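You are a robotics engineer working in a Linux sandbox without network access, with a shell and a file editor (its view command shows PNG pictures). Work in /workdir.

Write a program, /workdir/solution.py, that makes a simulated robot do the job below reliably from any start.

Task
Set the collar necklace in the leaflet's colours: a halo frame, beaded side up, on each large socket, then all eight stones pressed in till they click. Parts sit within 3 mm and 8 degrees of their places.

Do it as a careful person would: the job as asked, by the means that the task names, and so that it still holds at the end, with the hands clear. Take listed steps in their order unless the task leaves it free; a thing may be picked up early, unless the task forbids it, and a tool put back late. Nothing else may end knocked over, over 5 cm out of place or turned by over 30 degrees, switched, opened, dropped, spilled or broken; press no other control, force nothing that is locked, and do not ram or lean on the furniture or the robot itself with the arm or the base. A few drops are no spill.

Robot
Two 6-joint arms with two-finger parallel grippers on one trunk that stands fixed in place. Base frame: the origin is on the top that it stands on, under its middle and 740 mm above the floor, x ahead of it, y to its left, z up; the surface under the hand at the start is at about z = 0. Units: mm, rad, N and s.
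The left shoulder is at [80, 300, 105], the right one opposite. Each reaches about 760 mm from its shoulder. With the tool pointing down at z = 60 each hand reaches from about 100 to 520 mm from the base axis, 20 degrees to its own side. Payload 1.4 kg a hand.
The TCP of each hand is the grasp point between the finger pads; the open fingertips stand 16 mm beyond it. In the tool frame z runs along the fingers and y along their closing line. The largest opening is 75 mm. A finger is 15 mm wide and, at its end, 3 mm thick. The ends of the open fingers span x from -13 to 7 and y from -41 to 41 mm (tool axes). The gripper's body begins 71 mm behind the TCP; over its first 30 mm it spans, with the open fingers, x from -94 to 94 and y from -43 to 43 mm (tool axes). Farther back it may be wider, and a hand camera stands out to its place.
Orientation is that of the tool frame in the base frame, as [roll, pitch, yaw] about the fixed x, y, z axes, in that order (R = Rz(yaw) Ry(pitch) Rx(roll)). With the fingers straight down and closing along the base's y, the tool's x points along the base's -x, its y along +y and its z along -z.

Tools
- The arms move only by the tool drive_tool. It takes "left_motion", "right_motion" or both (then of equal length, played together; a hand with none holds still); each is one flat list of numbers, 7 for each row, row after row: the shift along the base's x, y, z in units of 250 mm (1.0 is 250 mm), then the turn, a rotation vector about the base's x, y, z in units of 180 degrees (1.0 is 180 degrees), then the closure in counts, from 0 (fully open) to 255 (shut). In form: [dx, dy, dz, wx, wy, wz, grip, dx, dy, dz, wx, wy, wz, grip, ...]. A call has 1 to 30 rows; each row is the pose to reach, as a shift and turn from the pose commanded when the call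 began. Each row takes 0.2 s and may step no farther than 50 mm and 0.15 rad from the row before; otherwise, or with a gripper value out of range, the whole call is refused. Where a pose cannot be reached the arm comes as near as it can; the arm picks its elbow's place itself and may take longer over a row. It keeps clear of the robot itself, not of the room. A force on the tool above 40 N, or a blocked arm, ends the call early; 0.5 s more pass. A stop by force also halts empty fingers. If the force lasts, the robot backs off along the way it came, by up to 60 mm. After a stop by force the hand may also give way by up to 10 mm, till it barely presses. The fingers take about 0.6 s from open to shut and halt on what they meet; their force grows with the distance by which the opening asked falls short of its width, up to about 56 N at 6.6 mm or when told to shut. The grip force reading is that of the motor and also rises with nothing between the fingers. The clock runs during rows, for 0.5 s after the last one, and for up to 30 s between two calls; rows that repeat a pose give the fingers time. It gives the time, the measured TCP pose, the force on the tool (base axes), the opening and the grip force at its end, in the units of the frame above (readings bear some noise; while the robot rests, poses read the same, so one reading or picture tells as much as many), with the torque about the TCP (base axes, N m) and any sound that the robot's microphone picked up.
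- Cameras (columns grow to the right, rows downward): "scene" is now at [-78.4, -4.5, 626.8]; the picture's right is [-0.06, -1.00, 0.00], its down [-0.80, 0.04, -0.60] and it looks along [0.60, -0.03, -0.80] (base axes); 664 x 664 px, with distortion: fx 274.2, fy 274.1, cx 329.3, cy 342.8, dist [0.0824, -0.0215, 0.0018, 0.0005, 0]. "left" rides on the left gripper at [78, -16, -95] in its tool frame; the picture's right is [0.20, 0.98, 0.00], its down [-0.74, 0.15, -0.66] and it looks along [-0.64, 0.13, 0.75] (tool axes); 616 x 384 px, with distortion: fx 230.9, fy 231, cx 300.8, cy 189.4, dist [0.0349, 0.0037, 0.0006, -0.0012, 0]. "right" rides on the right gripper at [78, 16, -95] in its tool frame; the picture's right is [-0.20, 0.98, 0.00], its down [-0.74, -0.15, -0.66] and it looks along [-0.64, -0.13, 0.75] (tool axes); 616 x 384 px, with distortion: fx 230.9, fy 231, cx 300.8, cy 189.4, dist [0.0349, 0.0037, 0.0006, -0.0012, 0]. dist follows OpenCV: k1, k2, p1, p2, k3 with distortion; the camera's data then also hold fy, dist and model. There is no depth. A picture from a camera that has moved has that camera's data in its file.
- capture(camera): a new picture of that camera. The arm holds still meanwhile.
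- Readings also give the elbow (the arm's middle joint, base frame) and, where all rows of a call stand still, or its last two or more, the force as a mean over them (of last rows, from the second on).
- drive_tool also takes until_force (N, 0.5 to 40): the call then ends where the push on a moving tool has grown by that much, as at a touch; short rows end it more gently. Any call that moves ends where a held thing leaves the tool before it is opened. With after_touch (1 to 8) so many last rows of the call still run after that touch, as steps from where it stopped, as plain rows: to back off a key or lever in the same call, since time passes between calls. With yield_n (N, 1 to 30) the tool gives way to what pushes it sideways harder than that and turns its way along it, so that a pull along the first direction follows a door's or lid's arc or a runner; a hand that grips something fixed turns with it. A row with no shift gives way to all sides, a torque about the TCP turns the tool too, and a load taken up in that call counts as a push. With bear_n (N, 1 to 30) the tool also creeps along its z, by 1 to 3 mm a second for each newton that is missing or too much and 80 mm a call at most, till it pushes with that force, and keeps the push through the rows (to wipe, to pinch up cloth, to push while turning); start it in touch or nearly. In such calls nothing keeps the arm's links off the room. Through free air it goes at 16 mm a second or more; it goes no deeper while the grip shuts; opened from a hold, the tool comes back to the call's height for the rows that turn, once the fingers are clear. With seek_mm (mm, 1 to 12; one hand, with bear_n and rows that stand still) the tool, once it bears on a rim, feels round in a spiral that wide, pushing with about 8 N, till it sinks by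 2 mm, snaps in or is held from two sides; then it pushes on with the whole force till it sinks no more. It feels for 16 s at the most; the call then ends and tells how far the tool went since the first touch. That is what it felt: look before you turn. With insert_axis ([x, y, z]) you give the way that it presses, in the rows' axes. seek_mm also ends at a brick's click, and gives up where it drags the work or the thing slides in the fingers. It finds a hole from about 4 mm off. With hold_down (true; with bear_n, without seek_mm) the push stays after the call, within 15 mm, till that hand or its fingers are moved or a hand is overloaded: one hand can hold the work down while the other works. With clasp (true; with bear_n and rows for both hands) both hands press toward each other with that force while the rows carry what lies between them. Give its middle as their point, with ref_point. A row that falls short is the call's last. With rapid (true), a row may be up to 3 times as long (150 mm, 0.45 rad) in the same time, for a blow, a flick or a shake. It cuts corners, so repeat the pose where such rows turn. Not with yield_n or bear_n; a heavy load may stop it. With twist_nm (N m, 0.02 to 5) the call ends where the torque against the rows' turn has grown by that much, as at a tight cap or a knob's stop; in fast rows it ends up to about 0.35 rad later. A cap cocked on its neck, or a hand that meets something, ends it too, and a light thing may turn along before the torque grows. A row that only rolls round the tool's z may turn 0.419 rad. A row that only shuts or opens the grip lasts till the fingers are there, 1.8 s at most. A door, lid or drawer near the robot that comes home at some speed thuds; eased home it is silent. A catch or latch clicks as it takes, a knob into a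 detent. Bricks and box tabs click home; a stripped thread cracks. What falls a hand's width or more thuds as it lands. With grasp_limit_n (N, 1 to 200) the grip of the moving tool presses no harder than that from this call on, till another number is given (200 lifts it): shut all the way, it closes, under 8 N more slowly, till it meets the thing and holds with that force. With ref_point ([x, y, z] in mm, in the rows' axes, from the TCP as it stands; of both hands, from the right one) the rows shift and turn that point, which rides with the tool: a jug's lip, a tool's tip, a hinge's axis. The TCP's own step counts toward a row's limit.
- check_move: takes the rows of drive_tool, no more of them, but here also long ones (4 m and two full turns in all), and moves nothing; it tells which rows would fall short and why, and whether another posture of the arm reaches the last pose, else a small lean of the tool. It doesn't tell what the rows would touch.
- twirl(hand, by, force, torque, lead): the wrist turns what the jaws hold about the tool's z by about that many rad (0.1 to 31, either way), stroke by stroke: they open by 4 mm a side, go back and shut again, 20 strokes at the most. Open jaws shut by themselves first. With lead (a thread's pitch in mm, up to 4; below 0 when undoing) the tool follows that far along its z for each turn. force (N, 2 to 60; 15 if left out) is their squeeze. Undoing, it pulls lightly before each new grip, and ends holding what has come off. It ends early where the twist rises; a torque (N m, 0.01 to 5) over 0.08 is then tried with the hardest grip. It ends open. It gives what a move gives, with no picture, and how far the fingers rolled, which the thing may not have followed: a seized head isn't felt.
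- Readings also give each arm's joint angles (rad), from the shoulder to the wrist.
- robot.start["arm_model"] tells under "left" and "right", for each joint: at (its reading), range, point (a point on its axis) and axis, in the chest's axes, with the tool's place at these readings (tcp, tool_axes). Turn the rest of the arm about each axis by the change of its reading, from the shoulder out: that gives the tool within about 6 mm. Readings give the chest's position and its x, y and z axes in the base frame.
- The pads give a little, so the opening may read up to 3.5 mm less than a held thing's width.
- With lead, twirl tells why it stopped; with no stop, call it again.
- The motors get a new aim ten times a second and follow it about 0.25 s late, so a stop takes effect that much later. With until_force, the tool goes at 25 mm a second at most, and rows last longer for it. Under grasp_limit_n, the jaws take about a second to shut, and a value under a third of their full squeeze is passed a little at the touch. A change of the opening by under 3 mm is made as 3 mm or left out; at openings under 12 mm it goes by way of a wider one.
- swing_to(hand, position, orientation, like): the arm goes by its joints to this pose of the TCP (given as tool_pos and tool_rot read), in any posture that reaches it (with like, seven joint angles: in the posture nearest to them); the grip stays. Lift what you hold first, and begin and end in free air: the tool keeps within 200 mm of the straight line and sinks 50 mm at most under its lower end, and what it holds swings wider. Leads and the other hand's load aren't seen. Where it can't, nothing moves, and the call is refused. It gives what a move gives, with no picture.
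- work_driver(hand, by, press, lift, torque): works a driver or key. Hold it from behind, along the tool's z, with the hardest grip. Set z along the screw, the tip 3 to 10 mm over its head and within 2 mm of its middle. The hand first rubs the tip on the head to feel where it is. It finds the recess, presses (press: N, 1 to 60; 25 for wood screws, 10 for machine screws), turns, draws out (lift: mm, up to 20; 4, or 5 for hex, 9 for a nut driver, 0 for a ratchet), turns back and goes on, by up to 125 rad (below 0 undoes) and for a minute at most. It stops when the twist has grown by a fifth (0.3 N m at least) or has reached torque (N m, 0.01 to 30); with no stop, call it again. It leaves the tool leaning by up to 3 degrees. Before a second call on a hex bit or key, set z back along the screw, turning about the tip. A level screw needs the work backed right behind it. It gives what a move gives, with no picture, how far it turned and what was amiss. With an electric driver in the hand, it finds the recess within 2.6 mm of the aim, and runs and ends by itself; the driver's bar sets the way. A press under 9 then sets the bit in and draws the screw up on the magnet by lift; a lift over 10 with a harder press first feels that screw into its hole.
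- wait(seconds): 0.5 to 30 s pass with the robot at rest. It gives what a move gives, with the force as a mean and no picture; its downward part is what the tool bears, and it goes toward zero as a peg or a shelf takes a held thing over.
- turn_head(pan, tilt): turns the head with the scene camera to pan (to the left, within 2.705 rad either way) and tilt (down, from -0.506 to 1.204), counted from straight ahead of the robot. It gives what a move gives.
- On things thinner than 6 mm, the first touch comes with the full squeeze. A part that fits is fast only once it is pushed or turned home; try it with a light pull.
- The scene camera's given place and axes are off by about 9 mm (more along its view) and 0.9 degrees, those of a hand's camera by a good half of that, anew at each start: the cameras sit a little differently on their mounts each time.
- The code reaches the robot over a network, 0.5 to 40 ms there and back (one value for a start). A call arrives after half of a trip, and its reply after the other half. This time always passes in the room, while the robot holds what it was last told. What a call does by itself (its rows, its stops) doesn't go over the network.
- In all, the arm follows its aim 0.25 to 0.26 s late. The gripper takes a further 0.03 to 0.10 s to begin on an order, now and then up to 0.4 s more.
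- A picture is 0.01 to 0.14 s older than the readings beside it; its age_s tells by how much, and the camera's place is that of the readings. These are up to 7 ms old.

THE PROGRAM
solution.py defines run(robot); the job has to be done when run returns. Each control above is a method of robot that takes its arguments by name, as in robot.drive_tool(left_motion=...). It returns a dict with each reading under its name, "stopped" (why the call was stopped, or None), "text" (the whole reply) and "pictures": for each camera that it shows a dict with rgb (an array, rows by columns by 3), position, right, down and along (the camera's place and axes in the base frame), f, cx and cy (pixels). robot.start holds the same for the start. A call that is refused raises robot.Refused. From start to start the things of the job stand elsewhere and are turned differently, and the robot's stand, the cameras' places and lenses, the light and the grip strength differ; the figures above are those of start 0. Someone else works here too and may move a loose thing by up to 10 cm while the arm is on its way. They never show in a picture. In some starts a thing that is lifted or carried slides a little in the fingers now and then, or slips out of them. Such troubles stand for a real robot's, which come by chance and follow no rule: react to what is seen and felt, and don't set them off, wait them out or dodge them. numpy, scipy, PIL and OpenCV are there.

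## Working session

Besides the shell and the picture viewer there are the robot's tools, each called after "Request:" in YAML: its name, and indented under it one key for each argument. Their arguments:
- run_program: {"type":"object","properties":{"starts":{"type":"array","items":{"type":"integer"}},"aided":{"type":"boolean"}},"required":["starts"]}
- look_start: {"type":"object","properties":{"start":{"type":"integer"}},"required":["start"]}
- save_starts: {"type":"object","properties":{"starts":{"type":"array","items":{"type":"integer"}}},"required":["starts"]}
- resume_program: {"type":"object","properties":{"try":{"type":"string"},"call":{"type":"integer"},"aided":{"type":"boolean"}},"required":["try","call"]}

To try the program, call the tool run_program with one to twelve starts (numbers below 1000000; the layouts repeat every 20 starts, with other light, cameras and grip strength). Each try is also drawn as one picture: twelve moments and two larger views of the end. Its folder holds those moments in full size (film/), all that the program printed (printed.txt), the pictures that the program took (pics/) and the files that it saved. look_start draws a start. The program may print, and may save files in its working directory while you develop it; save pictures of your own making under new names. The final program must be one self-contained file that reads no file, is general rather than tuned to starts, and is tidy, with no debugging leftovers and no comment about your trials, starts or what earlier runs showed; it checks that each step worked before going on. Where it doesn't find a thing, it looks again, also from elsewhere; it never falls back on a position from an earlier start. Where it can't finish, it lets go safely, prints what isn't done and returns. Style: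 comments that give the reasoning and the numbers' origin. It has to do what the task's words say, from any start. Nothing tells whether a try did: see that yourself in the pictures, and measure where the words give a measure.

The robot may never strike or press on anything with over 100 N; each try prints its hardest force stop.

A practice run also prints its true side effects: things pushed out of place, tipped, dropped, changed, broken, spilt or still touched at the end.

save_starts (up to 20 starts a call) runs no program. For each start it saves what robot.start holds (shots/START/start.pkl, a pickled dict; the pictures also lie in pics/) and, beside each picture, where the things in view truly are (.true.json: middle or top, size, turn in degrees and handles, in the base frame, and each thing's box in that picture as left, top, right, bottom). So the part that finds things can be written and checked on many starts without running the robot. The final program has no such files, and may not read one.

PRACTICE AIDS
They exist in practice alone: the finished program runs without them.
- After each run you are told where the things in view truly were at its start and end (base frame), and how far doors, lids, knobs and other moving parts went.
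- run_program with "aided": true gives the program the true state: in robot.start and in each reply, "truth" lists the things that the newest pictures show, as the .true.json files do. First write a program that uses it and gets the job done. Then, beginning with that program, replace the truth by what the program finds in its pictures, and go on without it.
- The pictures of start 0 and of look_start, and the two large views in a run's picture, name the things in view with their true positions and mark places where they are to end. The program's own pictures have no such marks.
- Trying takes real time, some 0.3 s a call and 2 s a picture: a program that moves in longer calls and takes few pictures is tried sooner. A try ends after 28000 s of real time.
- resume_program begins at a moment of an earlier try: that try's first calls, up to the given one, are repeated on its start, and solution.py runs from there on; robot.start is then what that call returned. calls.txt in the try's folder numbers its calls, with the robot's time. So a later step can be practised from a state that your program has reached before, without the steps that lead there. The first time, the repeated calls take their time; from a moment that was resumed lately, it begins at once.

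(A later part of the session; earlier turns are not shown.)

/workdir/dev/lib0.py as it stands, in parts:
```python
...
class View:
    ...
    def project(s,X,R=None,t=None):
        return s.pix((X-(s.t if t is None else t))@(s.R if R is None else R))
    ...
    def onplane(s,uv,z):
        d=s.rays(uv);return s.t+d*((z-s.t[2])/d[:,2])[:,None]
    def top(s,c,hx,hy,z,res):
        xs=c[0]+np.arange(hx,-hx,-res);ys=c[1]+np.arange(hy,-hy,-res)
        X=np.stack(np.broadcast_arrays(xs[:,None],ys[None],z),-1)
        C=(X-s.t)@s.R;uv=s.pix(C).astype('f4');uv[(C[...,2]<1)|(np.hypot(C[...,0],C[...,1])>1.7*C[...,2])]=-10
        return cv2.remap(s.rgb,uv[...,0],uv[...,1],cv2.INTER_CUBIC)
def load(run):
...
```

View /tmp/a.png

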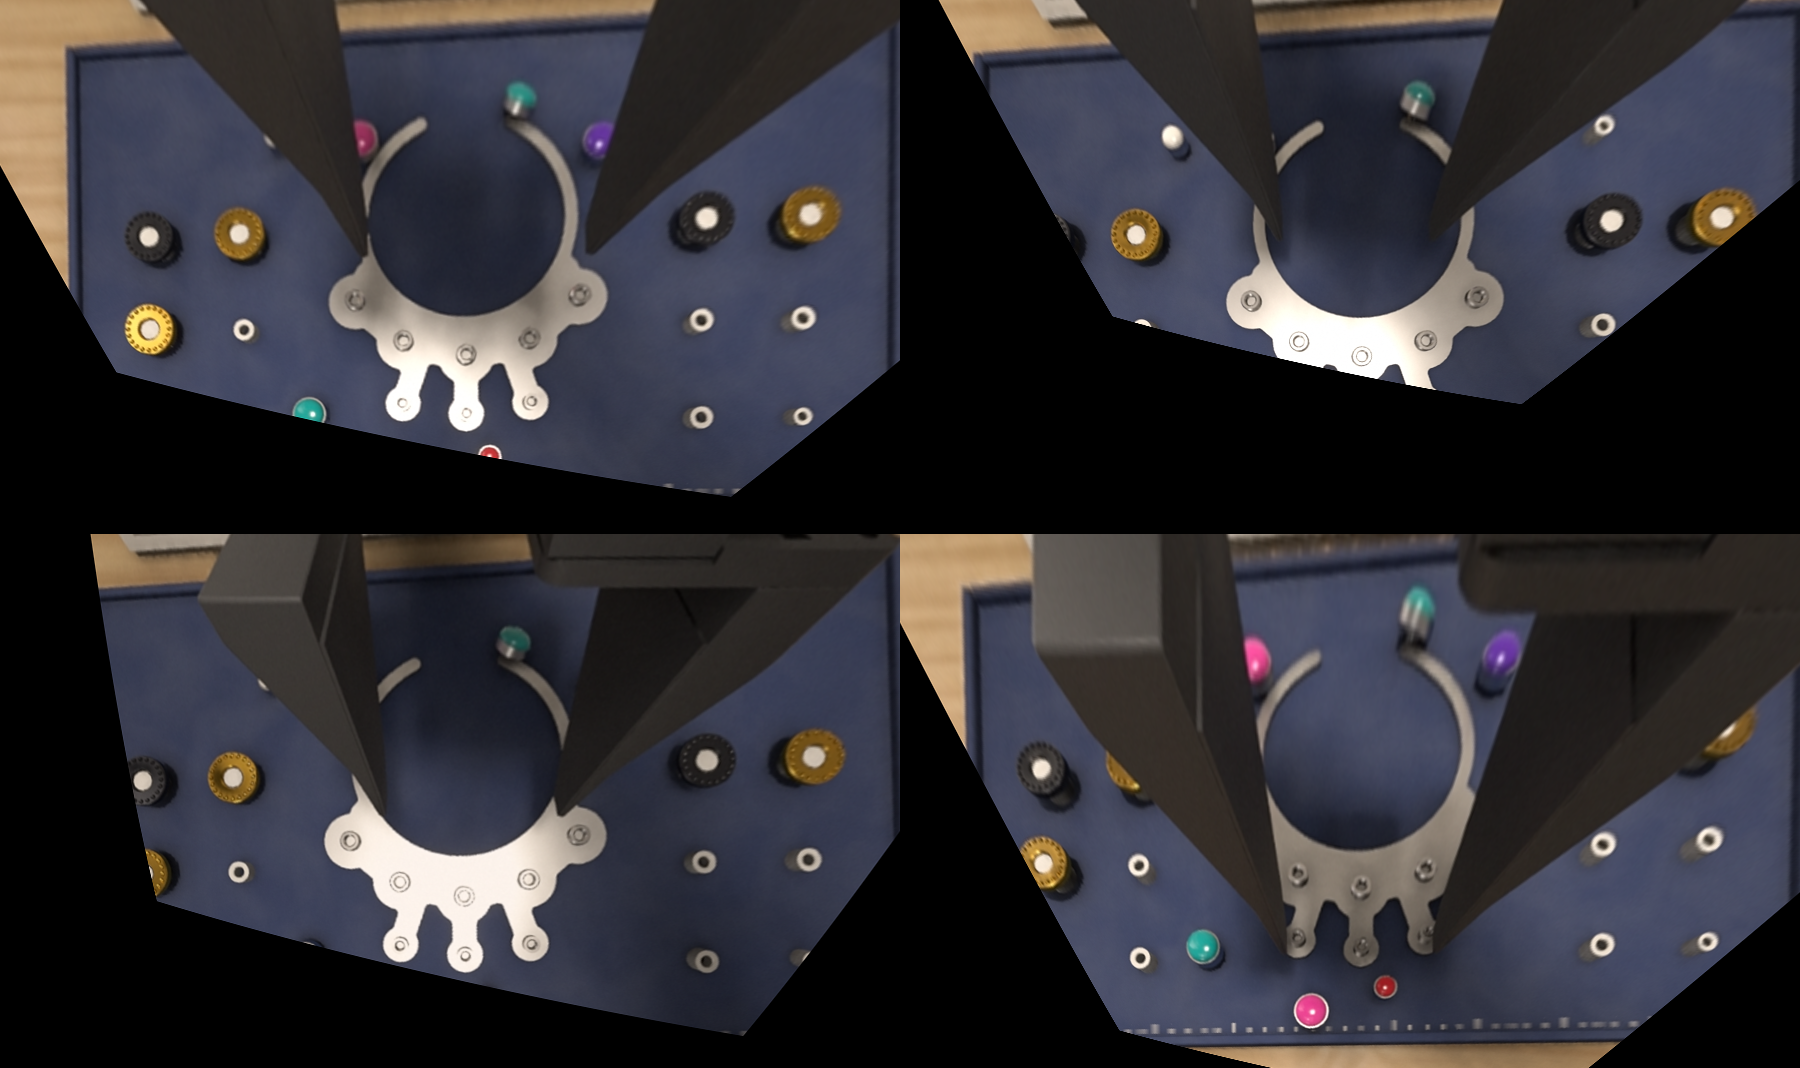

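```bash
cd /workdir; cat > dev/model1.py <<'EOF'
import sys;sys.path.insert(0,'/workdir/dev')
from lib0 import *
POST=np.array([[20,135,18],[20,191,18],[-36,191,18],[20,-135,18],[20,-191,18],[-36,135,15],[-92,135,15],[-92,191,15],[-36,-135,15],[-36,-191,15],[-92,-135,15],[-92,-191,15],[76,-135,15]],float)
def blobs(v):
    g=v.rgb.min(2).astype('f4');bg=cv2.morphologyEx(g,cv2.MORPH_OPEN,np.ones((41,41)))
    m=((g-bg)>70).astype('u1')
    cs,_=cv2.findContours(m,cv2.RETR_EXTERNAL,cv2.CHAIN_APPROX_NONE);out=[]
    for c in cs:
        if len(c)<15: continue
        e=cv2.fitEllipse(c);a=cv2.contourArea(c)
        if abs(a/(np.pi*e[1][0]*e[1][1]/4)-1)<.1 and 30<a<900: out.append(e[0])
    return np.array(out).reshape(-1,2)
def solve(v,B):
    uv=blobs(v)
    if len(uv)<5: return 0
    X=v.onplane(uv,16);W=POST+B
    D=np.linalg.norm(X[:,None,:2]-W[None,:,:2],axis=2);j=D.argmin(1);ok=D.min(1)<26
    if ok.sum()<5 or len(set(np.sign(POST[j[ok],1])))<2: return 0
    f=lambda x:(v.project(W[j[ok]],Ro.from_rotvec(x[3:]).as_matrix()@v.R0,v.t0+x[:3])-uv[ok]).ravel()
    s=least_squares(f,np.zeros(6),loss='soft_l1',f_scale=.5)
    if np.abs(s.fun).max()>1.5: return 0
    v.R=Ro.from_rotvec(s.x[3:]).as_matrix()@v.R0;v.t=v.t0+s.x[:3]
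    print(v.h,ok.sum(),s.fun.std().round(2),s.x[:3],np.degrees(s.x[3:]));return 1
if __name__=='__main__':
    tops=[];G=[]
    for run,B in (('003_start0',[317,-102,0]),('004_start13',[317,-2,0])):
        st,V=load(run)
        for v in V[:27]+V[50:80]:
            if v.h!='scene' and solve(v,np.array(B)):
                v.B=np.array(B,float);G.append(v)
                tops.append(v.top([B[0]-4,B[1]],105,105,10,.2))
    pickle.dump(G,open('/tmp/G.pkl','wb'))
    T=np.array(tops);m=np.percentile(T[...,0],65,axis=0).astype('u1')
    for k in range(0,1050,50):
        m[k,::5]=255;m[::5,k]=255
    cv2.imwrite('/tmp/a.png',m)
EOF
python3 dev/model1.py
```

```text
Traceback (most recent call last):
  File "/workdir/dev/model1.py", line 29, in <module>
    if v.h!='scene' and solve(v,np.array(B)):
                        ~~~~~^^^^^^^^^^^^^^^
  File "/workdir/dev/model1.py", line 14, in solve
    uv=blobs(v)
  File "/workdir/dev/model1.py", line 11, in blobs
    if abs(a/(np.pi*e[1][0]*e[1][1]/4)-1)<.1 and 30<a<900: out.append(e[0])
           ~^^~~~~~~~~~~~~~~~~~~~~~~~~
ZeroDivisionError: float division by zero
```

View /tmp/a.png

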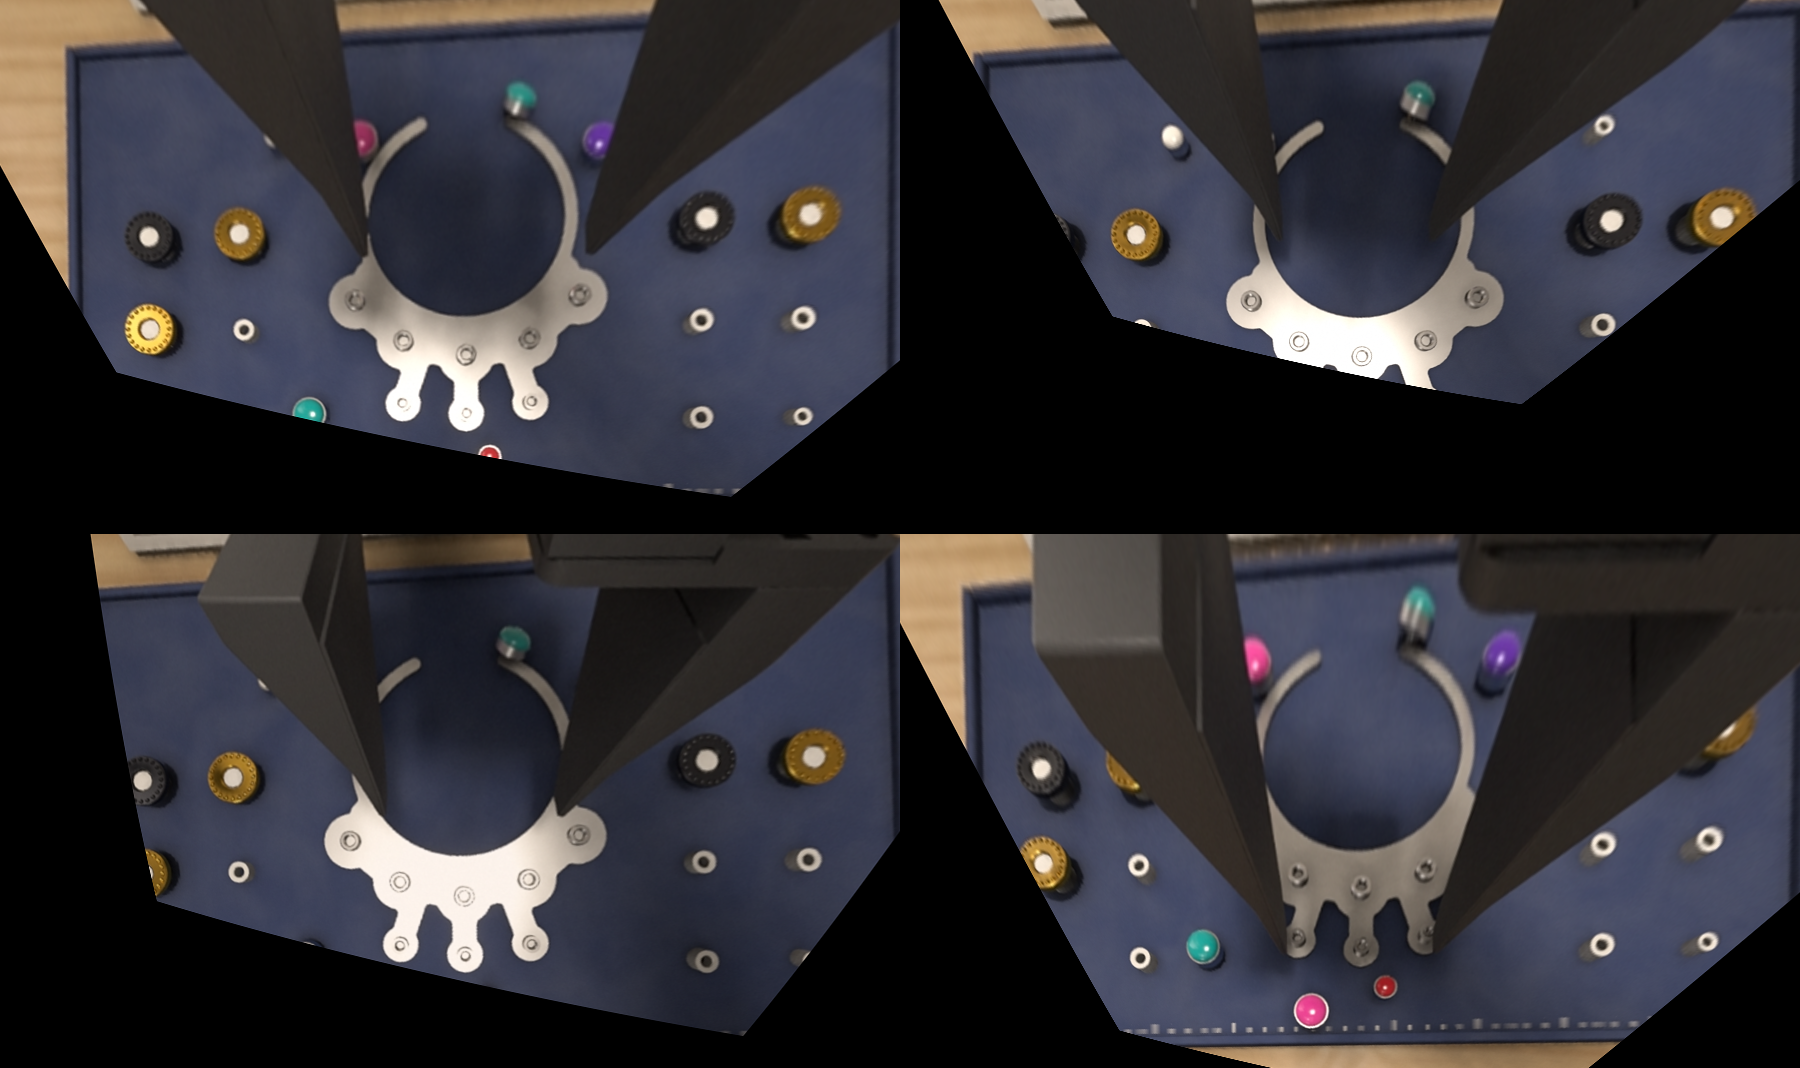

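```bash
cd /workdir; sed -i 's|e\[1\]\[1\]/4)-1)|e[1][1]/4+1e-6)-1)|' dev/model1.py; python3 dev/model1.py | awk 'NR%3==0'
```

```text
right 6 0.15 [3.32 0.89 3.12] [ 2.35  0.85 -0.27]
right 5 0.1 [1.54 1.31 1.89] [ 2.39  0.38 -0.03]
right 8 0.18 [1.89 2.68 2.05] [ 2.03  0.75 -0.38]
right 9 0.15 [-4.39  3.72 -4.87] [-2.   -1.39 -2.71]
right 10 0.1 [-1.58  2.84 -4.73] [-1.4 -0.3 -3.3]
right 6 0.16 [-1.04  3.12 -5.62] [-1.32 -0.37 -3.35]
right 6 0.09 [ 2.    3.04 -5.89] [-1.12 -0.2  -3.34]
left 8 0.37 [-0.01 -0.75 -5.09] [ 0.69 -0.97 -2.93]
left 8 0.18 [ 1.92 -0.25 -3.33] [ 0.94 -1.05 -2.47]
```

View /tmp/a.png

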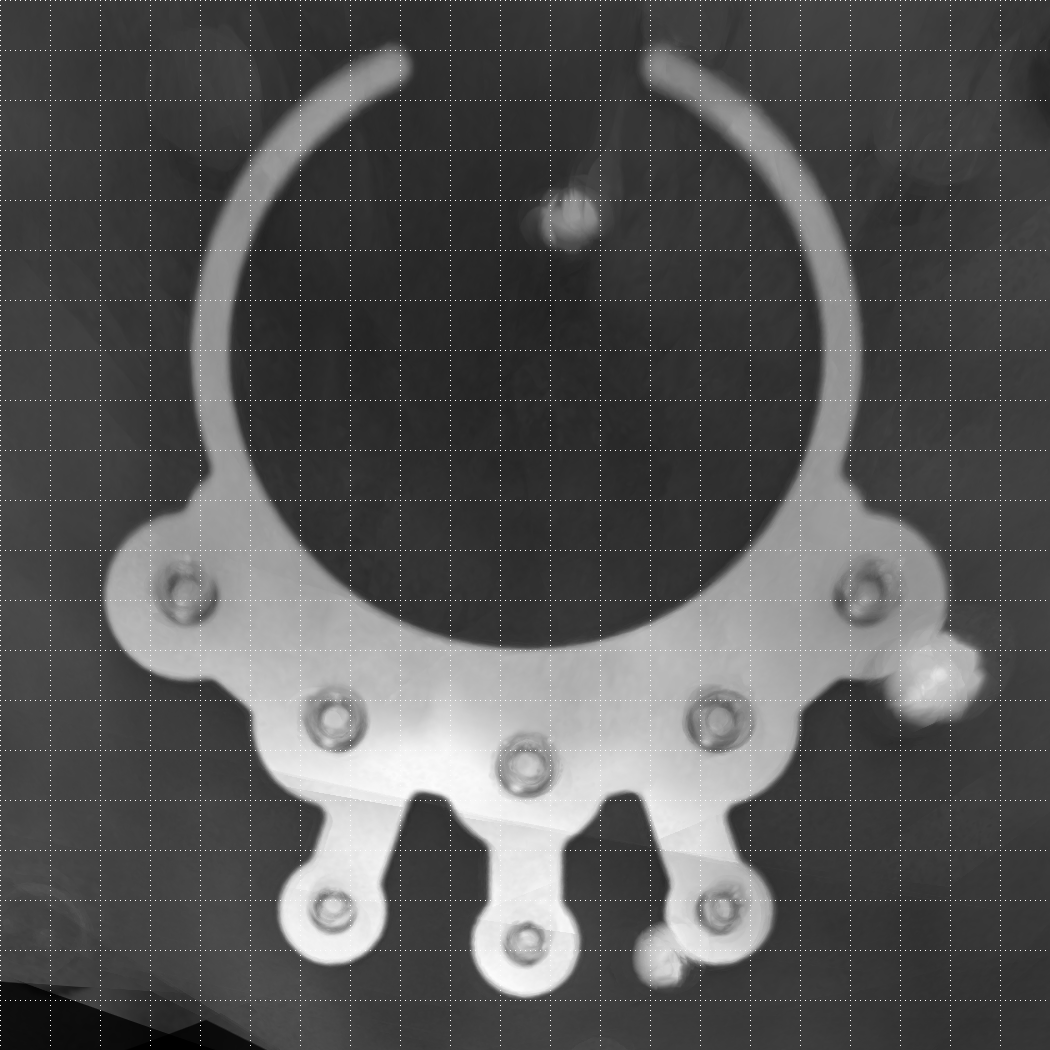

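```bash
cd /workdir; cat > dev/model2.py <<'EOF'
import sys;sys.path.insert(0,'/workdir/dev')
from lib0 import *
from scipy.ndimage import gaussian_filter1d
from scipy.sparse import lil_matrix
PAR=dict(ox=30.3,rin=59.3,rout=67,R1=83,a1=27.3,l1=16.5,R2=118.2,a2=19.2,l2=10.7,w=7.2,zp=10,zh=15,zm=15,zf=18,rh=6.5,rm=5,rf=6,hx=145,hy=250,zr=12,bx=0,by=0,ih=3.2,im=2.5)
def arc(c,r,a0,a1,z,step=3,sg=1):
    n=max(3,int(abs(a1-a0)*np.pi/180*{True:r}[True]//step)) if step>0 else -step
    a=np.radians(np.linspace(a0,a1,n));N=np.c_[-np.cos(a),np.sin(a),0*a]
    return np.r_[c,z]+r*N,N*sg
def pol(r,a): return np.array([-r*np.cos(np.radians(a)),r*np.sin(np.radians(a))])
def model(p):
    E=[];O=np.array([p['ox'],0]);z=p['zp']
    def add(PN,k): E.append((PN[0],PN[1],np.full(len(PN[0]),k)))
    add(arc(O,p['rin'],-148,148,z,-100,-1),0)
    for s in (1,-1):
        add(arc(O,p['rout'],s*74,s*148,z,-28),0)
        add(arc(O+pol(p['R1'],s*2*p['a1']),p['l1'],s*-5,s*165,z,-22),0)
        add(arc(O+pol(p['R1'],s*p['a1']),p['l1'],s*20,s*85,z,-8),0)
        add(arc(O+pol(p['R1'],0),p['l1'],s*37,s*58,z,-3),0)
    for k in (-1,0,1):
        a=k*p['a2'];add(arc(O+pol(p['R2'],a),p['l2'],a-120,a+120,z,-20),0)
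        for s in (1,-1):
            n=pol(1,a+90*s);r=np.linspace(101,107,3)
            add((np.array([np.r_[O+pol(x,a)+n*p['w'],z] for x in r]),np.tile(np.r_[n,0],(3,1))),0)
    for c in [(20,135),(20,191),(-36,191),(20,-135),(20,-191)]: add(arc(c,p['rf'],0,330,p['zf'],-12),1)
    for c in [(-36,135),(-92,135),(-36,-135),(-36,-191),(-92,-135)]:
        add(arc(c,p['rh'],0,330,p['zh'],-12),2);add(arc(c,p['ih'],0,315,p['zh'],-8,-1),2)
    for c in [(-92,191),(-92,-191),(76,-135)]:
        add(arc(c,p['rm'],0,330,p['zm'],-12),2);add(arc(c,p['im'],0,315,p['zm'],-8,-1),2)
    for s in (1,-1):
        u=np.linspace(-1,1,40)*.97
        add((np.c_[0*u+s*p['hx']+p['bx'],u*250,0*u+p['zr']],np.tile([-s,0,0],(40,1))),3)
        add((np.c_[u*145,0*u+s*p['hy']+p['by'],0*u+p['zr']],np.tile([0,-s,0],(40,1))),3)
    return [np.concatenate(x) for x in zip(*E)]
def measure(v,P,N,K,reach):
    C=(P-v.t)@v.R;ok=(C[:,2]>20)&(np.hypot(C[:,0],C[:,1])<1.7*C[:,2])
    ok&=(K!=3)|(((v.t-P)*N).sum(1)>0)
    uv=v.project(P);T=np.cross(N,[0,0,1]);t=v.project(P+.1*T)-uv;n=np.c_[t[:,1],-t[:,0]];n/=np.linalg.norm(n,axis=1)[:,None]
    n*=np.sign((n*(v.project(P+.1*N)-uv)).sum(1))[:,None]
    ok&=(uv>4).all(1)&(uv<[611,379]).all(1)
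    s=np.arange(-reach-2,reach+2.01,.25);S=uv[:,None]+s[None,:,None]*n[:,None]
    S=np.nan_to_num(S).astype('f4');I=cv2.remap(v.rgb.astype('f4'),S[...,0],S[...,1],cv2.INTER_CUBIC)
    g=np.where((K==1)[:,None],I[...,2],I[...,0]);d=-gaussian_filter1d(g,2,axis=1,order=1)*4
    j=d[:,8:-8].argmax(1)+8;i=np.arange(len(j));a,b,c=d[i,j-1],d[i,j],d[i,j+1]
    off=s[j]+.25*.5*(a-c)/np.minimum(a-2*b+c,-1e-6);ok&=(j>8)&(j<len(s)-9)&(b>12)
    dark=I[i,j+8];ok&=(K==1)|(K==2)|(dark[:,2]>dark[:,0]*1.1)
    return ok,uv+off[:,None]*n,n
def track(v,P,N,K,reaches=(6,4,2,1.5)):
    for r in reaches:
        ok,uv,n=measure(v,P,N,K,r)
        if ok.sum()<40: return None
        R,t=v.R,v.t
        f=lambda x:((v.project(P[ok],Ro.from_rotvec(x[3:]).as_matrix()@R,t+x[:3])-uv[ok])*n[ok]).sum(1)
        s=least_squares(f,np.zeros(6),loss='cauchy',f_scale=r/5)
        v.R=Ro.from_rotvec(s.x[3:]).as_matrix()@R;v.t=t+s.x[:3]
    return ok,uv,n,s.fun
if __name__=='__main__':
    G=pickle.load(open('/tmp/G.pkl','rb'));keys=[k for k in PAR if k not in('zf',)]
    for it in range(3):
        P,N,K=model(PAR);M=[track(v,P+v.B,N,K,(3,2,1.5)) for v in G]
        print([round(np.median(np.abs(m[3])),2) for m in M][:15])
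        def f(x):
            p=dict(PAR);p.update(zip(keys,x[:len(keys)]));P=model(p)[0];o=[]
            for i,(v,(ok,uv,n,_)) in enumerate(zip(G,M)):
                y=x[len(keys)+6*i:][:6]
                o.append(((v.project(P[ok]+v.B,Ro.from_rotvec(y[3:]).as_matrix()@v.R,v.t+y[:3])-uv[ok])*n[ok]).sum(1))
            return np.concatenate(o)
        x=np.r_[[PAR[k] for k in keys],np.zeros(6*len(G))]
        for _ in range(3):
            r=f(x);J=np.array([(f(x+1e-5*e)-r)/1e-5 for e in np.eye(len(x))]).T;w=1/(1+(r/.25)**2)
            x=x-np.linalg.solve(J.T@(J*w[:,None])+1e-3*np.eye(len(x)),J.T@(w*r))
        PAR.update(zip(keys,x[:len(keys)]))
        for i,v in enumerate(G):
            y=x[len(keys)+6*i:][:6];v.R=Ro.from_rotvec(y[3:]).as_matrix()@v.R;v.t=v.t+y[:3]
        print({k:round(float(a),2) for k,a in PAR.items()},np.median(np.abs(f(x))))
    pickle.dump((PAR,G),open('/tmp/G2.pkl','wb'))
EOF
time python3 dev/model2.py
```

```text
[np.float64(0.18), np.float64(0.22), np.float64(0.24), np.float64(0.23), np.float64(0.24), np.float64(0.24), np.float64(0.22), np.float64(0.23), np.float64(0.2), np.float64(0.22), np.float64(0.23), np.float64(0.25), np.float64(0.23), np.float64(0.24), np.float64(0.25)]
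{'ox': 30.0, 'rin': 59.18, 'rout': 66.76, 'R1': 82.91, 'a1': 27.03, 'l1': 16.7, 'R2': 117.9, 'a2': 19.02, 'l2': 10.69, 'w': 7.28, 'zp': 10.51, 'zh': 14.56, 'zm': 14.53, 'zf': 18.0, 'rh': 6.38, 'rm': 5.04, 'rf': 5.74, 'hx': 144.59, 'hy': 249.8, 'zr': 11.76, 'bx': -0.15, 'by': -0.04, 'ih': 3.11, 'im': 2.34} 0.22135346378259813
[np.float64(0.09), np.float64(0.08), np.float64(0.1), np.float64(0.12), np.float64(0.12), np.float64(0.12), np.float64(0.13), np.float64(0.1), np.float64(0.09), np.float64(0.08), np.float64(0.12), np.float64(0.14), np.float64(0.14), np.float64(0.14), np.float64(0.13)]
{'ox': 29.95, 'rin': 59.16, 'rout': 66.74, 'R1': 82.92, 'a1': 27.03, 'l1': 16.66, 'R2': 117.85, 'a2': 19.02, 'l2': 10.69, 'w': 7.28, 'zp': 10.55, 'zh': 14.53, 'zm': 14.48, 'zf': 18.0, 'rh': 6.38, 'rm': 5.04, 'rf': 5.74, 'hx': 144.57, 'hy': 249.8, 'zr': 11.74, 'bx': -0.15, 'by': -0.06, 'ih': 3.08, 'im': 2.27} 0.10718304265906768
[np.float64(0.09), np.float64(0.08), np.float64(0.1), np.float64(0.12), np.float64(0.12), np.float64(0.12), np.float64(0.12), np.float64(0.1), np.float64(0.09), np.float64(0.08), np.float64(0.12), np.float64(0.14), np.float64(0.14), np.float64(0.14), np.float64(0.13)]
{'ox': 29.94, 'rin': 59.16, 'rout': 66.74, 'R1': 82.92, 'a1': 27.03, 'l1': 16.66, 'R2': 117.85, 'a2': 19.02, 'l2': 10.69, 'w': 7.28, 'zp': 10.56, 'zh': 14.52, 'zm': 14.47, 'zf': 18.0, 'rh': 6.38, 'rm': 5.05, 'rf': 5.73, 'hx': 144.56, 'hy': 249.79, 'zr': 11.74, 'bx': -0.15, 'by': -0.06, 'ih': 3.07, 'im': 2.24} 0.10653655502878037
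real	0m8.352s
user	0m9.380s
sys	0m0.148s
```

```bash
cd /workdir; cat > dev/err1.py <<'EOF'
import sys;sys.path.insert(0,'/workdir/dev')
from model2 import *
import model1
PAR,_=pickle.load(open('/tmp/G2.pkl','rb'))
P,N,K=model(PAR)
J=[0,1,3,4,5,6]
def fk(m,q):
    R=np.eye(3);t=np.zeros(3);A=[];Q=[]
    for j,qq in zip(J,q):
        a=np.array(m['axis'][j]);a=a/np.linalg.norm(a);p=np.array(m['point'][j])+[0,0,105]
        A.append(R@a);Q.append(R@p+t)
        Rj=Ro.from_rotvec(a*(qq-m['at'][j])).as_matrix()
        t=t+R@(p-Rj@p);R=R@Rj
    return R@(np.array(m['tcp'])+[0,0,105])+t,R@np.array(m['tool_axes']).T,np.array(A),np.array(Q)
if __name__=='__main__':
  D={}
  for run,B,hs in (('003_start0',[317,-102,0],['right']),('004_start13',[317,-2,0],['right','left']),('004_start5',[367,-52,0],['right']),('004_start8',[367,-52,0],['right'])):
    st,V=load(run);B=np.array(B)
    for h in hs:
        W=[v for v in V if v.h==h];good=[]
        import io,contextlib
        with contextlib.redirect_stdout(io.StringIO()): S=[v for v in W if model1.solve(v,B)]
        dR=Ro.from_matrix([v.R@v.R0.T for v in S]).mean().as_matrix();dt=np.mean([v.t-v.t0 for v in S],0)
        for v in W:
            if v not in S: v.R=dR@v.R0;v.t=v.t0+dt
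            m=track(v,P+B,N,K,(10,8,6,4,2,1.5))
            if m and (np.abs(m[3])<.4).sum()>110 and np.median(np.abs(m[3]))<.16: v.n=(np.abs(m[3])<.4).sum();good.append(v)
        print(run,h,len(W),len(S),len(good));D[run,h]=(st['arm_model'][h],good,B)
  pickle.dump(D,open('/tmp/D.pkl','wb'))
EOF
python3 dev/err1.py; cat > dev/err2.py <<'EOF'
import sys;sys.path.insert(0,'/workdir/dev')
from err1 import *
D=pickle.load(open('/tmp/D.pkl','rb'))
for (run,h),(m,V,B) in D.items():
    Q=[];C=[]
    for v in V:
        q=np.array(v.read[h+'_joint angles'])[J];Rm=Ro.from_euler('xyz',v.read[h+'_tool_rot']).as_matrix();pm=np.array(v.read[h+'_tool_pos'])
        C.append((Rm.T@v.R0,Rm.T@(v.t0-pm)));Q.append(q)
    Rc=Ro.from_matrix([c[0] for c in C]).mean().as_matrix();tc=np.mean([c[1] for c in C],0)
    for i,v in enumerate(V):
        def g(q):
            p,R,_,_=fk(m,q);return np.r_[p+R@tc-v.t0,100*Ro.from_matrix(R@Rc@v.R0.T).as_rotvec()]
        Q[i]=least_squares(g,Q[i]).x
    def lever(q):
        p,R,A,O=fk(m,q);c=p-R[:,2]*110
        return np.array([np.cross(c-O[j],[0,0,-1])@A[j] for j in range(6)])/300
    Lv=[lever(q) for q in Q]
    def f(x,full):
        o=[]
        for v,q,l in zip(V,Q,Lv):
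            p,R,_,_=fk(m,q+x[:6]+(x[12:18]*l if full else 0))
            Rt=R@Ro.from_rotvec(x[9:12]).as_matrix()@Rc;t=p+R@(tc+x[6:9]*100)
            # error expressed at the fingertips
            tip=Rc.T@(np.array([0,0,16])-tc)
            o.append(np.r_[v.t+v.R@tip-(t+Rt@tip),100*Ro.from_matrix(v.R@Rt.T).as_rotvec()])
        return np.r_[np.ravel(o),x*2]
    for full in (0,1):
        s=least_squares(f,np.zeros(18),args=(full,),loss='soft_l1');r=s.fun[:-18].reshape(-1,6)
        print(run,h,len(V),'res mm',r[:,:3].std(0),'deg',np.degrees(r[:,3:].std(0)/100),'| off',np.degrees(s.x[:6]),'mount',s.x[6:9]*100,np.degrees(s.x[9:12]),'sag',np.degrees(s.x[12:]))
    if run=='004_start13' and h=='right':
        for v,q,e in zip(V,Q,r):
            p,R,A,O=fk(m,q);Jm=np.r_[np.cross(A,p+16*R[:,2]-O).T,100*A.T]
            print(np.degrees(q),e[:3],np.degrees(np.linalg.solve(Jm,e)),v.n)
EOF
python3 dev/err2.py
```

```text
003_start0 right 15 10 12
004_start13 right 55 34 55
004_start13 left 55 29 53
004_start5 right 55 38 55
004_start8 right 55 8 9
003_start0 right 12 res mm [0.47 0.43 0.68] deg [0.13 0.21 0.13] | off [-0.12  0.29  0.29 -0.74 -1.53  0.02] mount [-1.39 -0.19 -2.74] [-0.96 -0.34  0.04] sag [0. 0. 0. 0. 0. 0.]
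003_start0 right 12 res mm [0.41 0.49 0.45] deg [0.06 0.14 0.14] | off [-0.24  0.13  1.07  0.3  -1.44 -0.03] mount [ 0.39 -0.02 -0.59] [-1.13  0.12  0.01] sag [ 0.    0.11 -2.09  5.01  3.7   1.15]
004_start13 right 55 res mm [0.73 0.78 0.47] deg [0.11 0.12 0.14] | off [ 0.07 -0.08  0.93 -0.6   1.39  1.92] mount [1.84 1.25 0.39] [0.45 0.3  1.21] sag [0. 0. 0. 0. 0. 0.]
004_start13 right 55 res mm [0.69 0.73 0.46] deg [0.09 0.06 0.14] | off [ 0.04 -0.7   0.31 -0.19  1.49  1.96] mount [2.68 1.49 2.02] [0.42 0.8  1.17] sag [0.   0.3  0.48 2.81 2.78 6.53]
[  0.85  -2.74 107.32  75.99  89.76   0.49] [1.41 0.43 1.21] [-0.24  0.16 -0.46  0.15 -0.45 -0.16] 167
[34.58 41.46 68.66 83.2  82.4  27.99] [ 0.8  -0.5   0.66] [-0.13 -0.02 -0.14  0.11  0.05  0.11] 311
[ 48.4   17.39  88.27  74.9   89.43 -20.9 ] [-0.19 -0.62 -0.16] [-0.06 -0.1   0.17 -0.05  0.    0.12] 393
[50.01 27.11 86.51 66.11 89.76 52.88] [ 0.56 -0.63 -0.15] [-0.12  0.01  0.02  0.01  0.02 -0.02] 389
[47.43 42.26 60.35 87.28 88.33 17.96] [-0.91  0.87 -0.26] [ 0.24 -0.05  0.12 -0.12  0.13  0.2 ] 413
[44.6  39.71 71.03 64.55 88.48 19.77] [-1.52  0.77 -0.28] [ 0.21  0.06 -0.01  0.1  -0.05 -0.05] 253
[ 51.25   8.8  104.78  60.87  88.77  25.28] [ 0.04 -0.62  0.  ] [-0.04 -0.09  0.1   0.01  0.08  0.05] 428
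[ 47.11   6.34 118.99  59.48  88.84  10.61] [-0.12 -0.05  0.14] [ 0.08  0.02 -0.05  0.08  0.08  0.01] 337
[ 59.88  14.66 100.45  60.66  93.79  76.88] [ 0.17 -0.35 -0.31] [-0.04  0.01  0.05  0.    0.03  0.06] 346
[48.14 36.11 75.15 63.47 93.14 62.27] [-1.27  1.16  0.24] [ 0.23 -0.04  0.   -0.01  0.02  0.07] 324
[62.48 21.24 85.27 63.42 92.06 35.29] [-0.03 -0.38 -1.26] [ 0.1  -0.04  0.32 -0.24  0.28  0.15] 409
[ 30.67  17.82 102.06  54.03  90.63  35.86] [0.06 1.36 1.12] [ 0.16 -0.02 -0.23  0.12 -0.08 -0.05] 217
[49.48 25.25 79.65 69.23 90.42 36.52] [-0.06 -0.31  0.12] [ 0.01 -0.11  0.12 -0.04  0.09  0.09] 479
[48.44 35.65 75.37 60.96 99.   71.6 ] [-1.43  1.82  0.36] [ 0.25 -0.05  0.02 -0.12 -0.1  -0.05] 349
[34.32 22.5  91.88 60.54 88.7  17.58] [-0.28  1.24  0.85] [ 0.2   0.02 -0.23  0.15  0.03  0.07] 289
[53.83 32.59 80.81 61.81 93.15 70.95] [ 0.6  -0.54 -0.16] [-0.12 -0.04  0.11 -0.09 -0.03 -0.06] 402
[40.33 46.92 49.23 87.11 78.87 78.58] [-0.89  1.77  0.71] [ 0.25  0.17 -0.47  0.2  -0.01  0.01] 415
[42.49 25.96 92.1  58.18 93.64 78.39] [0.78 0.   0.5 ] [-0.16  0.03 -0.13  0.04 -0.18 -0.01] 295
[42.41 32.11 76.57 66.49 93.54 70.93] [0.63 0.28 0.76] [-0.05 -0.04 -0.1  -0.01 -0.04  0.09] 295
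[ 45.15  48.81  55.51  83.08  92.38 -12.5 ] [ 0.65 -0.42 -0.47] [-0.13 -0.09  0.24 -0.26 -0.01  0.12] 319
[35.28 24.43 93.28 58.6  93.2  70.41] [-0.35  1.97  0.86] [ 0.17  0.11 -0.33  0.15 -0.23 -0.08] 230
[51.12 46.47 57.31 71.22 87.07 -4.56] [ 0.59 -1.21 -0.31] [-0.1  -0.13  0.29 -0.13  0.16  0.06] 253
[56.47 33.32 75.85 78.47 89.46  5.48] [ 0.33 -0.6  -1.19] [-0.07  0.05  0.22 -0.17  0.09  0.11] 396
[ 35.65  23.92  95.11  58.47  85.7  -20.96] [-0.28  0.87  0.33] [ 0.16  0.01 -0.1   0.06  0.05  0.08] 339
[ 61.31  22.93  83.04  72.37  95.15 109.68] [-0.02  0.33 -0.22] [ 0.06  0.09 -0.09  0.05  0.06  0.19] 352
[43.38 22.39 95.84 52.63 84.46 -7.91] [-0.17  0.37  0.12] [ 0.1  -0.07  0.07 -0.09  0.07 -0.05] 408
[49.39 35.65 72.66 65.62 91.02 44.13] [ 0.16 -0.54  0.09] [-0.09 -0.07  0.11 -0.02 -0.05 -0.  ] 346
[50.9  23.51 95.22 57.14 93.06 66.65] [ 0.44 -0.51  0.02] [-0.14  0.04 -0.05  0.08 -0.08 -0.07] 377
[50.73 23.5  95.17 57.23 93.06 66.61] [-0.32  0.33 -0.15] [ 0.03  0.05 -0.02 -0.01 -0.08 -0.03] 377
[50.51 23.58 94.45 57.37 93.   66.52] [-1.29  0.94 -0.24] [ 0.24 -0.03  0.11 -0.12  0.    0.06] 383
[50.39 23.6  93.84 57.62 93.   66.49] [-0.72  0.56  0.13] [ 0.14 -0.06  0.06 -0.06  0.    0.02] 381
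[50.64 23.55 94.03 57.54 93.02 66.56] [ 0.52 -0.31  0.21] [-0.1  -0.01 -0.03  0.02 -0.01 -0.05] 381
[50.84 23.5  94.8  57.59 93.   66.65] [ 0.7  -0.71 -0.32] [-0.15  0.04  0.01  0.   -0.   -0.09] 376
[51.36 23.14 95.85 57.28 93.01 67.18] [ 0.55 -0.63 -0.41] [-0.12  0.05  0.03 -0.01  0.01 -0.08] 369
[51.72 22.73 96.29 57.22 93.01 67.55] [ 0.5  -0.61 -0.55] [-0.12  0.08  0.01  0.   -0.   -0.06] 378
[51.62 22.8  96.24 57.22 93.01 67.52] [-0.14 -0.37 -0.31] [-0.02  0.01  0.06  0.   -0.   -0.03] 379
[51.37 22.8  95.84 57.3  93.   67.38] [-1.23  0.72 -0.3 ] [ 0.22  0.01  0.06 -0.05  0.01  0.05] 373
[51.5  22.85 94.99 57.45 93.01 67.47] [-0.45  0.23 -0.2 ] [ 0.08 -0.03  0.09 -0.09  0.   -0.03] 377
[51.66 23.64 93.67 57.76 93.02 67.49] [ 0.46 -0.24 -0.13] [-0.08 -0.02  0.06 -0.08 -0.01 -0.04] 374
[51.73 23.8  93.45 57.82 93.01 67.56] [ 0.49 -0.39  0.03] [-0.09 -0.04  0.05 -0.04  0.01 -0.04] 374
[51.56 23.74 94.16 57.76 93.02 67.56] [-0.5   0.26 -0.05] [ 0.08  0.03 -0.03  0.03 -0.01 -0.04] 374
[51.41 23.69 94.67 57.7  93.   67.47] [-1.15  0.82 -0.19] [ 0.23  0.06 -0.05  0.04  0.02  0.05] 373
[51.03 23.34 95.49 57.36 93.   67.25] [-1.19  0.45 -0.03] [ 0.2  -0.02  0.04  0.03  0.03  0.02] 370
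[50.66 22.43 96.61 57.06 92.99 66.85] [-1.    0.61 -0.21] [ 0.19  0.05 -0.02  0.03  0.01  0.02] 374
[50.76 22.42 96.6  57.1  93.03 66.89] [-0.44  0.38 -0.23] [ 0.08  0.05 -0.02 -0.01 -0.02 -0.02] 373
[50.97 22.54 96.1  57.14 93.01 66.93] [ 0.35 -0.74 -0.13] [-0.11 -0.08  0.14 -0.07  0.01 -0.05] 380
[50.98 22.47 95.42 57.8  93.02 66.92] [ 0.53 -0.42 -0.18] [-0.1   0.01  0.03 -0.04 -0.   -0.03] 376
[50.97 22.48 94.44 58.77 93.02 66.92] [ 0.38 -0.37 -0.29] [-0.08 -0.01  0.08 -0.08 -0.   -0.02] 389
[51.01 22.48 94.03 59.23 93.03 66.93] [ 0.46 -0.39 -0.08] [-0.09 -0.    0.02 -0.02 -0.   -0.03] 390
[51.02 22.52 94.22 58.56 93.02 66.93] [ 0.47 -0.48  0.21] [-0.1  -0.05  0.02  0.01  0.01 -0.02] 393
[51.06 22.48 94.99 57.62 93.01 66.96] [ 0.78 -0.43  0.14] [-0.13 -0.01 -0.02  0.01  0.   -0.05] 378
[51.03 22.53 95.53 56.92 93.02 66.94] [ 0.51 -0.34  0.39] [-0.1  -0.05 -0.02  0.03 -0.   -0.03] 382
[51.06 22.78 95.84 56.11 93.02 66.97] [ 0.66 -0.47  0.22] [-0.12 -0.05  0.01 -0.01 -0.   -0.05] 371
[51.07 22.76 95.83 56.26 93.02 66.96] [ 0.68 -0.48  0.02] [-0.12 -0.03  0.04 -0.05  0.01 -0.03] 376
[51.04 22.79 95.72 57.09 93.01 66.93] [ 0.45 -0.53 -0.01] [-0.1  -0.05  0.07 -0.03  0.01 -0.03] 375
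004_start13 left 53 res mm [0.97 0.79 0.31] deg [0.14 0.12 0.14] | off [ 0.55  0.56  0.64 -1.5   1.28 -0.81] mount [-0.53 -0.7  -3.86] [-0.3  -0.08  1.35] sag [0. 0. 0. 0. 0. 0.]
004_start13 left 53 res mm [0.99 0.75 0.3 ] deg [0.11 0.13 0.14] | off [ 0.55  0.37  0.42 -1.16  1.45 -0.76] mount [-0.58 -0.82 -2.98] [-0.22 -0.07  1.39] sag [ 0.    0.1   0.15  1.37 -1.06 -1.37]
004_start5 right 55 res mm [0.68 0.91 0.43] deg [0.1  0.1  0.14] | off [-0.12  0.09  0.29 -0.24  0.3   0.2 ] mount [-3.02 -1.04 -3.4 ] [ 0.7  -0.86  0.66] sag [0. 0. 0. 0. 0. 0.]
004_start5 right 55 res mm [0.66 0.87 0.38] deg [0.09 0.06 0.13] | off [-0.14 -0.21 -0.48 -0.01  0.37  0.26] mount [-2.32 -0.86 -2.49] [ 0.63 -0.44  0.65] sag [0.   0.11 0.78 2.08 2.67 9.7 ]
004_start8 right 9 res mm [0.47 1.34 0.52] deg [0.2  0.13 0.12] | off [-0.66  0.35 -0.11  0.92 -0.73  0.63] mount [-14.59  -1.6   13.16] [0.23 0.18 0.48] sag [0. 0. 0. 0. 0. 0.]
004_start8 right 9 res mm [0.39 1.08 0.24] deg [0.16 0.09 0.12] | off [-0.72  0.68 -1.63  1.31 -0.58  0.68] mount [-13.36  -1.26  14.06] [0.08 0.53 0.4 ] sag [-0.   -0.31  1.56  2.69  2.07  1.81]
```

```bash
cd /workdir; cat > dev/exp_head.py <<'EOF'
import numpy as np, pickle, time, os
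from scipy.spatial.transform import Rotation as Ro
np.set_printoptions(precision=2,suppress=True,linewidth=170)
LOG=[];J=[0,1,3,4,5,6]
def rot(w): return Ro.from_rotvec(w).as_matrix()
def vec(R): return Ro.from_matrix(R).as_rotvec()
def Rdown(yaw=0,pitch=0,roll=0):
    return rot([0,0,yaw])@rot([0,pitch,0])@rot([roll,0,0])@np.diag([-1.,1,-1])
class Arm:
    def __init__(s,robot,h):
        s.r=robot;s.h=h;s.m=robot.start['arm_model'][h];s.g=0
        s.q=np.array(s.m['at'])[J];s.read(robot.start);s.qc=s.q.copy();s.lim=np.array(s.m['range'])[J]
    def fk(s,q):
        m=s.m;R=np.eye(3);t=np.zeros(3);A=[];Q=[]
        for j,qq in zip(J,q):
            a=np.array(m['axis'][j]);a=a/np.linalg.norm(a);p=np.array(m['point'][j])+[0,0,105]
            A.append(R@a);Q.append(R@p+t);Rj=rot(a*(qq-m['at'][j]));t=t+R@(p-Rj@p);R=R@Rj
        p=R@(np.array(m['tcp'])+[0,0,105])+t;A=np.array(A)
        return p,Ro.from_matrix(R@np.array(m['tool_axes']).T).as_matrix(),np.r_[np.cross(A,p-np.array(Q)).T,A.T]
    def ik(s,p,R,q):
        q=q.copy()
        for _ in range(40):
            p0,R0,Jm=s.fk(q);d=np.linalg.solve(Jm,np.r_[p-p0,vec(R@R0.T)]);q+=d*min(1,.3/np.abs(d).max())
            if np.abs(d).max()<1e-7: break
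        return q
    def read(s,r):
        s.last=r;s.p=np.array(r[s.h+'_tool_pos']);s.R=Ro.from_euler('xyz',r[s.h+'_tool_rot']).as_matrix();s.q=s.ik(s.p,s.R,np.array(r[s.h+'_joint angles'])[J])
    def rows(s,Q,g=None,tag='go',**kw):
        s.g=s.g if g is None else g;p0,R0,_=s.fk(s.qc);rows=[]
        for q in Q:
            assert (q>s.lim[:,0]+.02).all() and (q<s.lim[:,1]-.02).all(),q
            p,R,_=s.fk(q);rows+=list((p-p0)/250)+list(vec(R@R0.T)/np.pi)+[s.g]
        r=s.r.drive_tool(**{s.h+'_motion':[float(x) for x in rows]},**kw);s.qc=np.array(Q[-1]);s.read(r)
        r['cmd']=(s.h,s.qc.copy(),s.q.copy(),tag);LOG.append(('go',r));return r
    def go(s,p,R,g=None,step=30,hold=1,**kw):
        p0,R0,_=s.fk(s.qc);d=np.array(p)-p0;w=vec(R@R0.T)
        n=int(max(1,np.ceil(np.linalg.norm(d)/step),np.ceil(np.linalg.norm(w)/.13)));Q=[];q=s.qc
        for i in list(range(1,n+1))+[n]*hold:
            q=s.ik(p0+d*i/n,rot(w*i/n)@R0,q);Q.append(q)
        return s.rows(Q,g,**kw)
    def cap(s):
        r=s.r.capture(camera=s.h);LOG.append(('cap',r));return r
def show(r): print({k:v for k,v in r.items() if not any(w in k for w in('text','pictures','truth','chest','head','elbow','cmd','allow','joint','left_')) })
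EOF
cat dev/exp_head.py > solution.py; cat >> solution.py <<'EOF'
def run(robot):
    A=Arm(robot,'right');B=Arm(robot,'left')
    for a,sg in((A,-1),(B,1)):
        a.go([330,sg*380,90],Rdown(sg*.3))
        for g in (0,50,100,150,200,230,255,0): a.rows([a.qc]*4,g);a.cap()
    if robot.start['head pan, tilt'][1]>1.08 and abs(robot.start['head pan, tilt'][0])<.01:
        A.go([330,-30,80],Rdown(.6));q0=A.qc.copy()
        for j in range(6):
            u=[.003,.003,.003,.006,.006,.006][j]
            for k in list(range(1,9))+list(range(7,-9,-1))+list(range(-7,1)):
                A.rows([q0+np.eye(6)[j]*u*k],tag=f'j{j}')
        A.go([330,-380,90],Rdown());A.go([330,-380,35],Rdown(),g=255,hold=3)
        for f in (3,6,10):
            r=A.go([330,-380,0],Rdown(),step=3,hold=0,until_force=f);show(r);A.cap()
            A.qc=A.q.copy();show(A.rows([A.qc]*3));show(A.go([330,-380,35],Rdown()));print(np.degrees(A.qc-A.q))
        # one hand's fingers seen by the other's camera
        A.go([330,-60,100],Rdown(0),g=100);B.go([330,300,110],Rdown(-1.4));B.go([330,60,90],Rdown(-1.57,-.7),g=0);B.cap()
        A.go([330,-60,100],Rdown(.8),g=100);B.cap()
        A.go([330,-60,100],Rdown(-.5),g=100);B.cap()
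    pickle.dump((robot.start,LOG),open('log.pkl','wb'))
EOF
```

```text
(no output)
```

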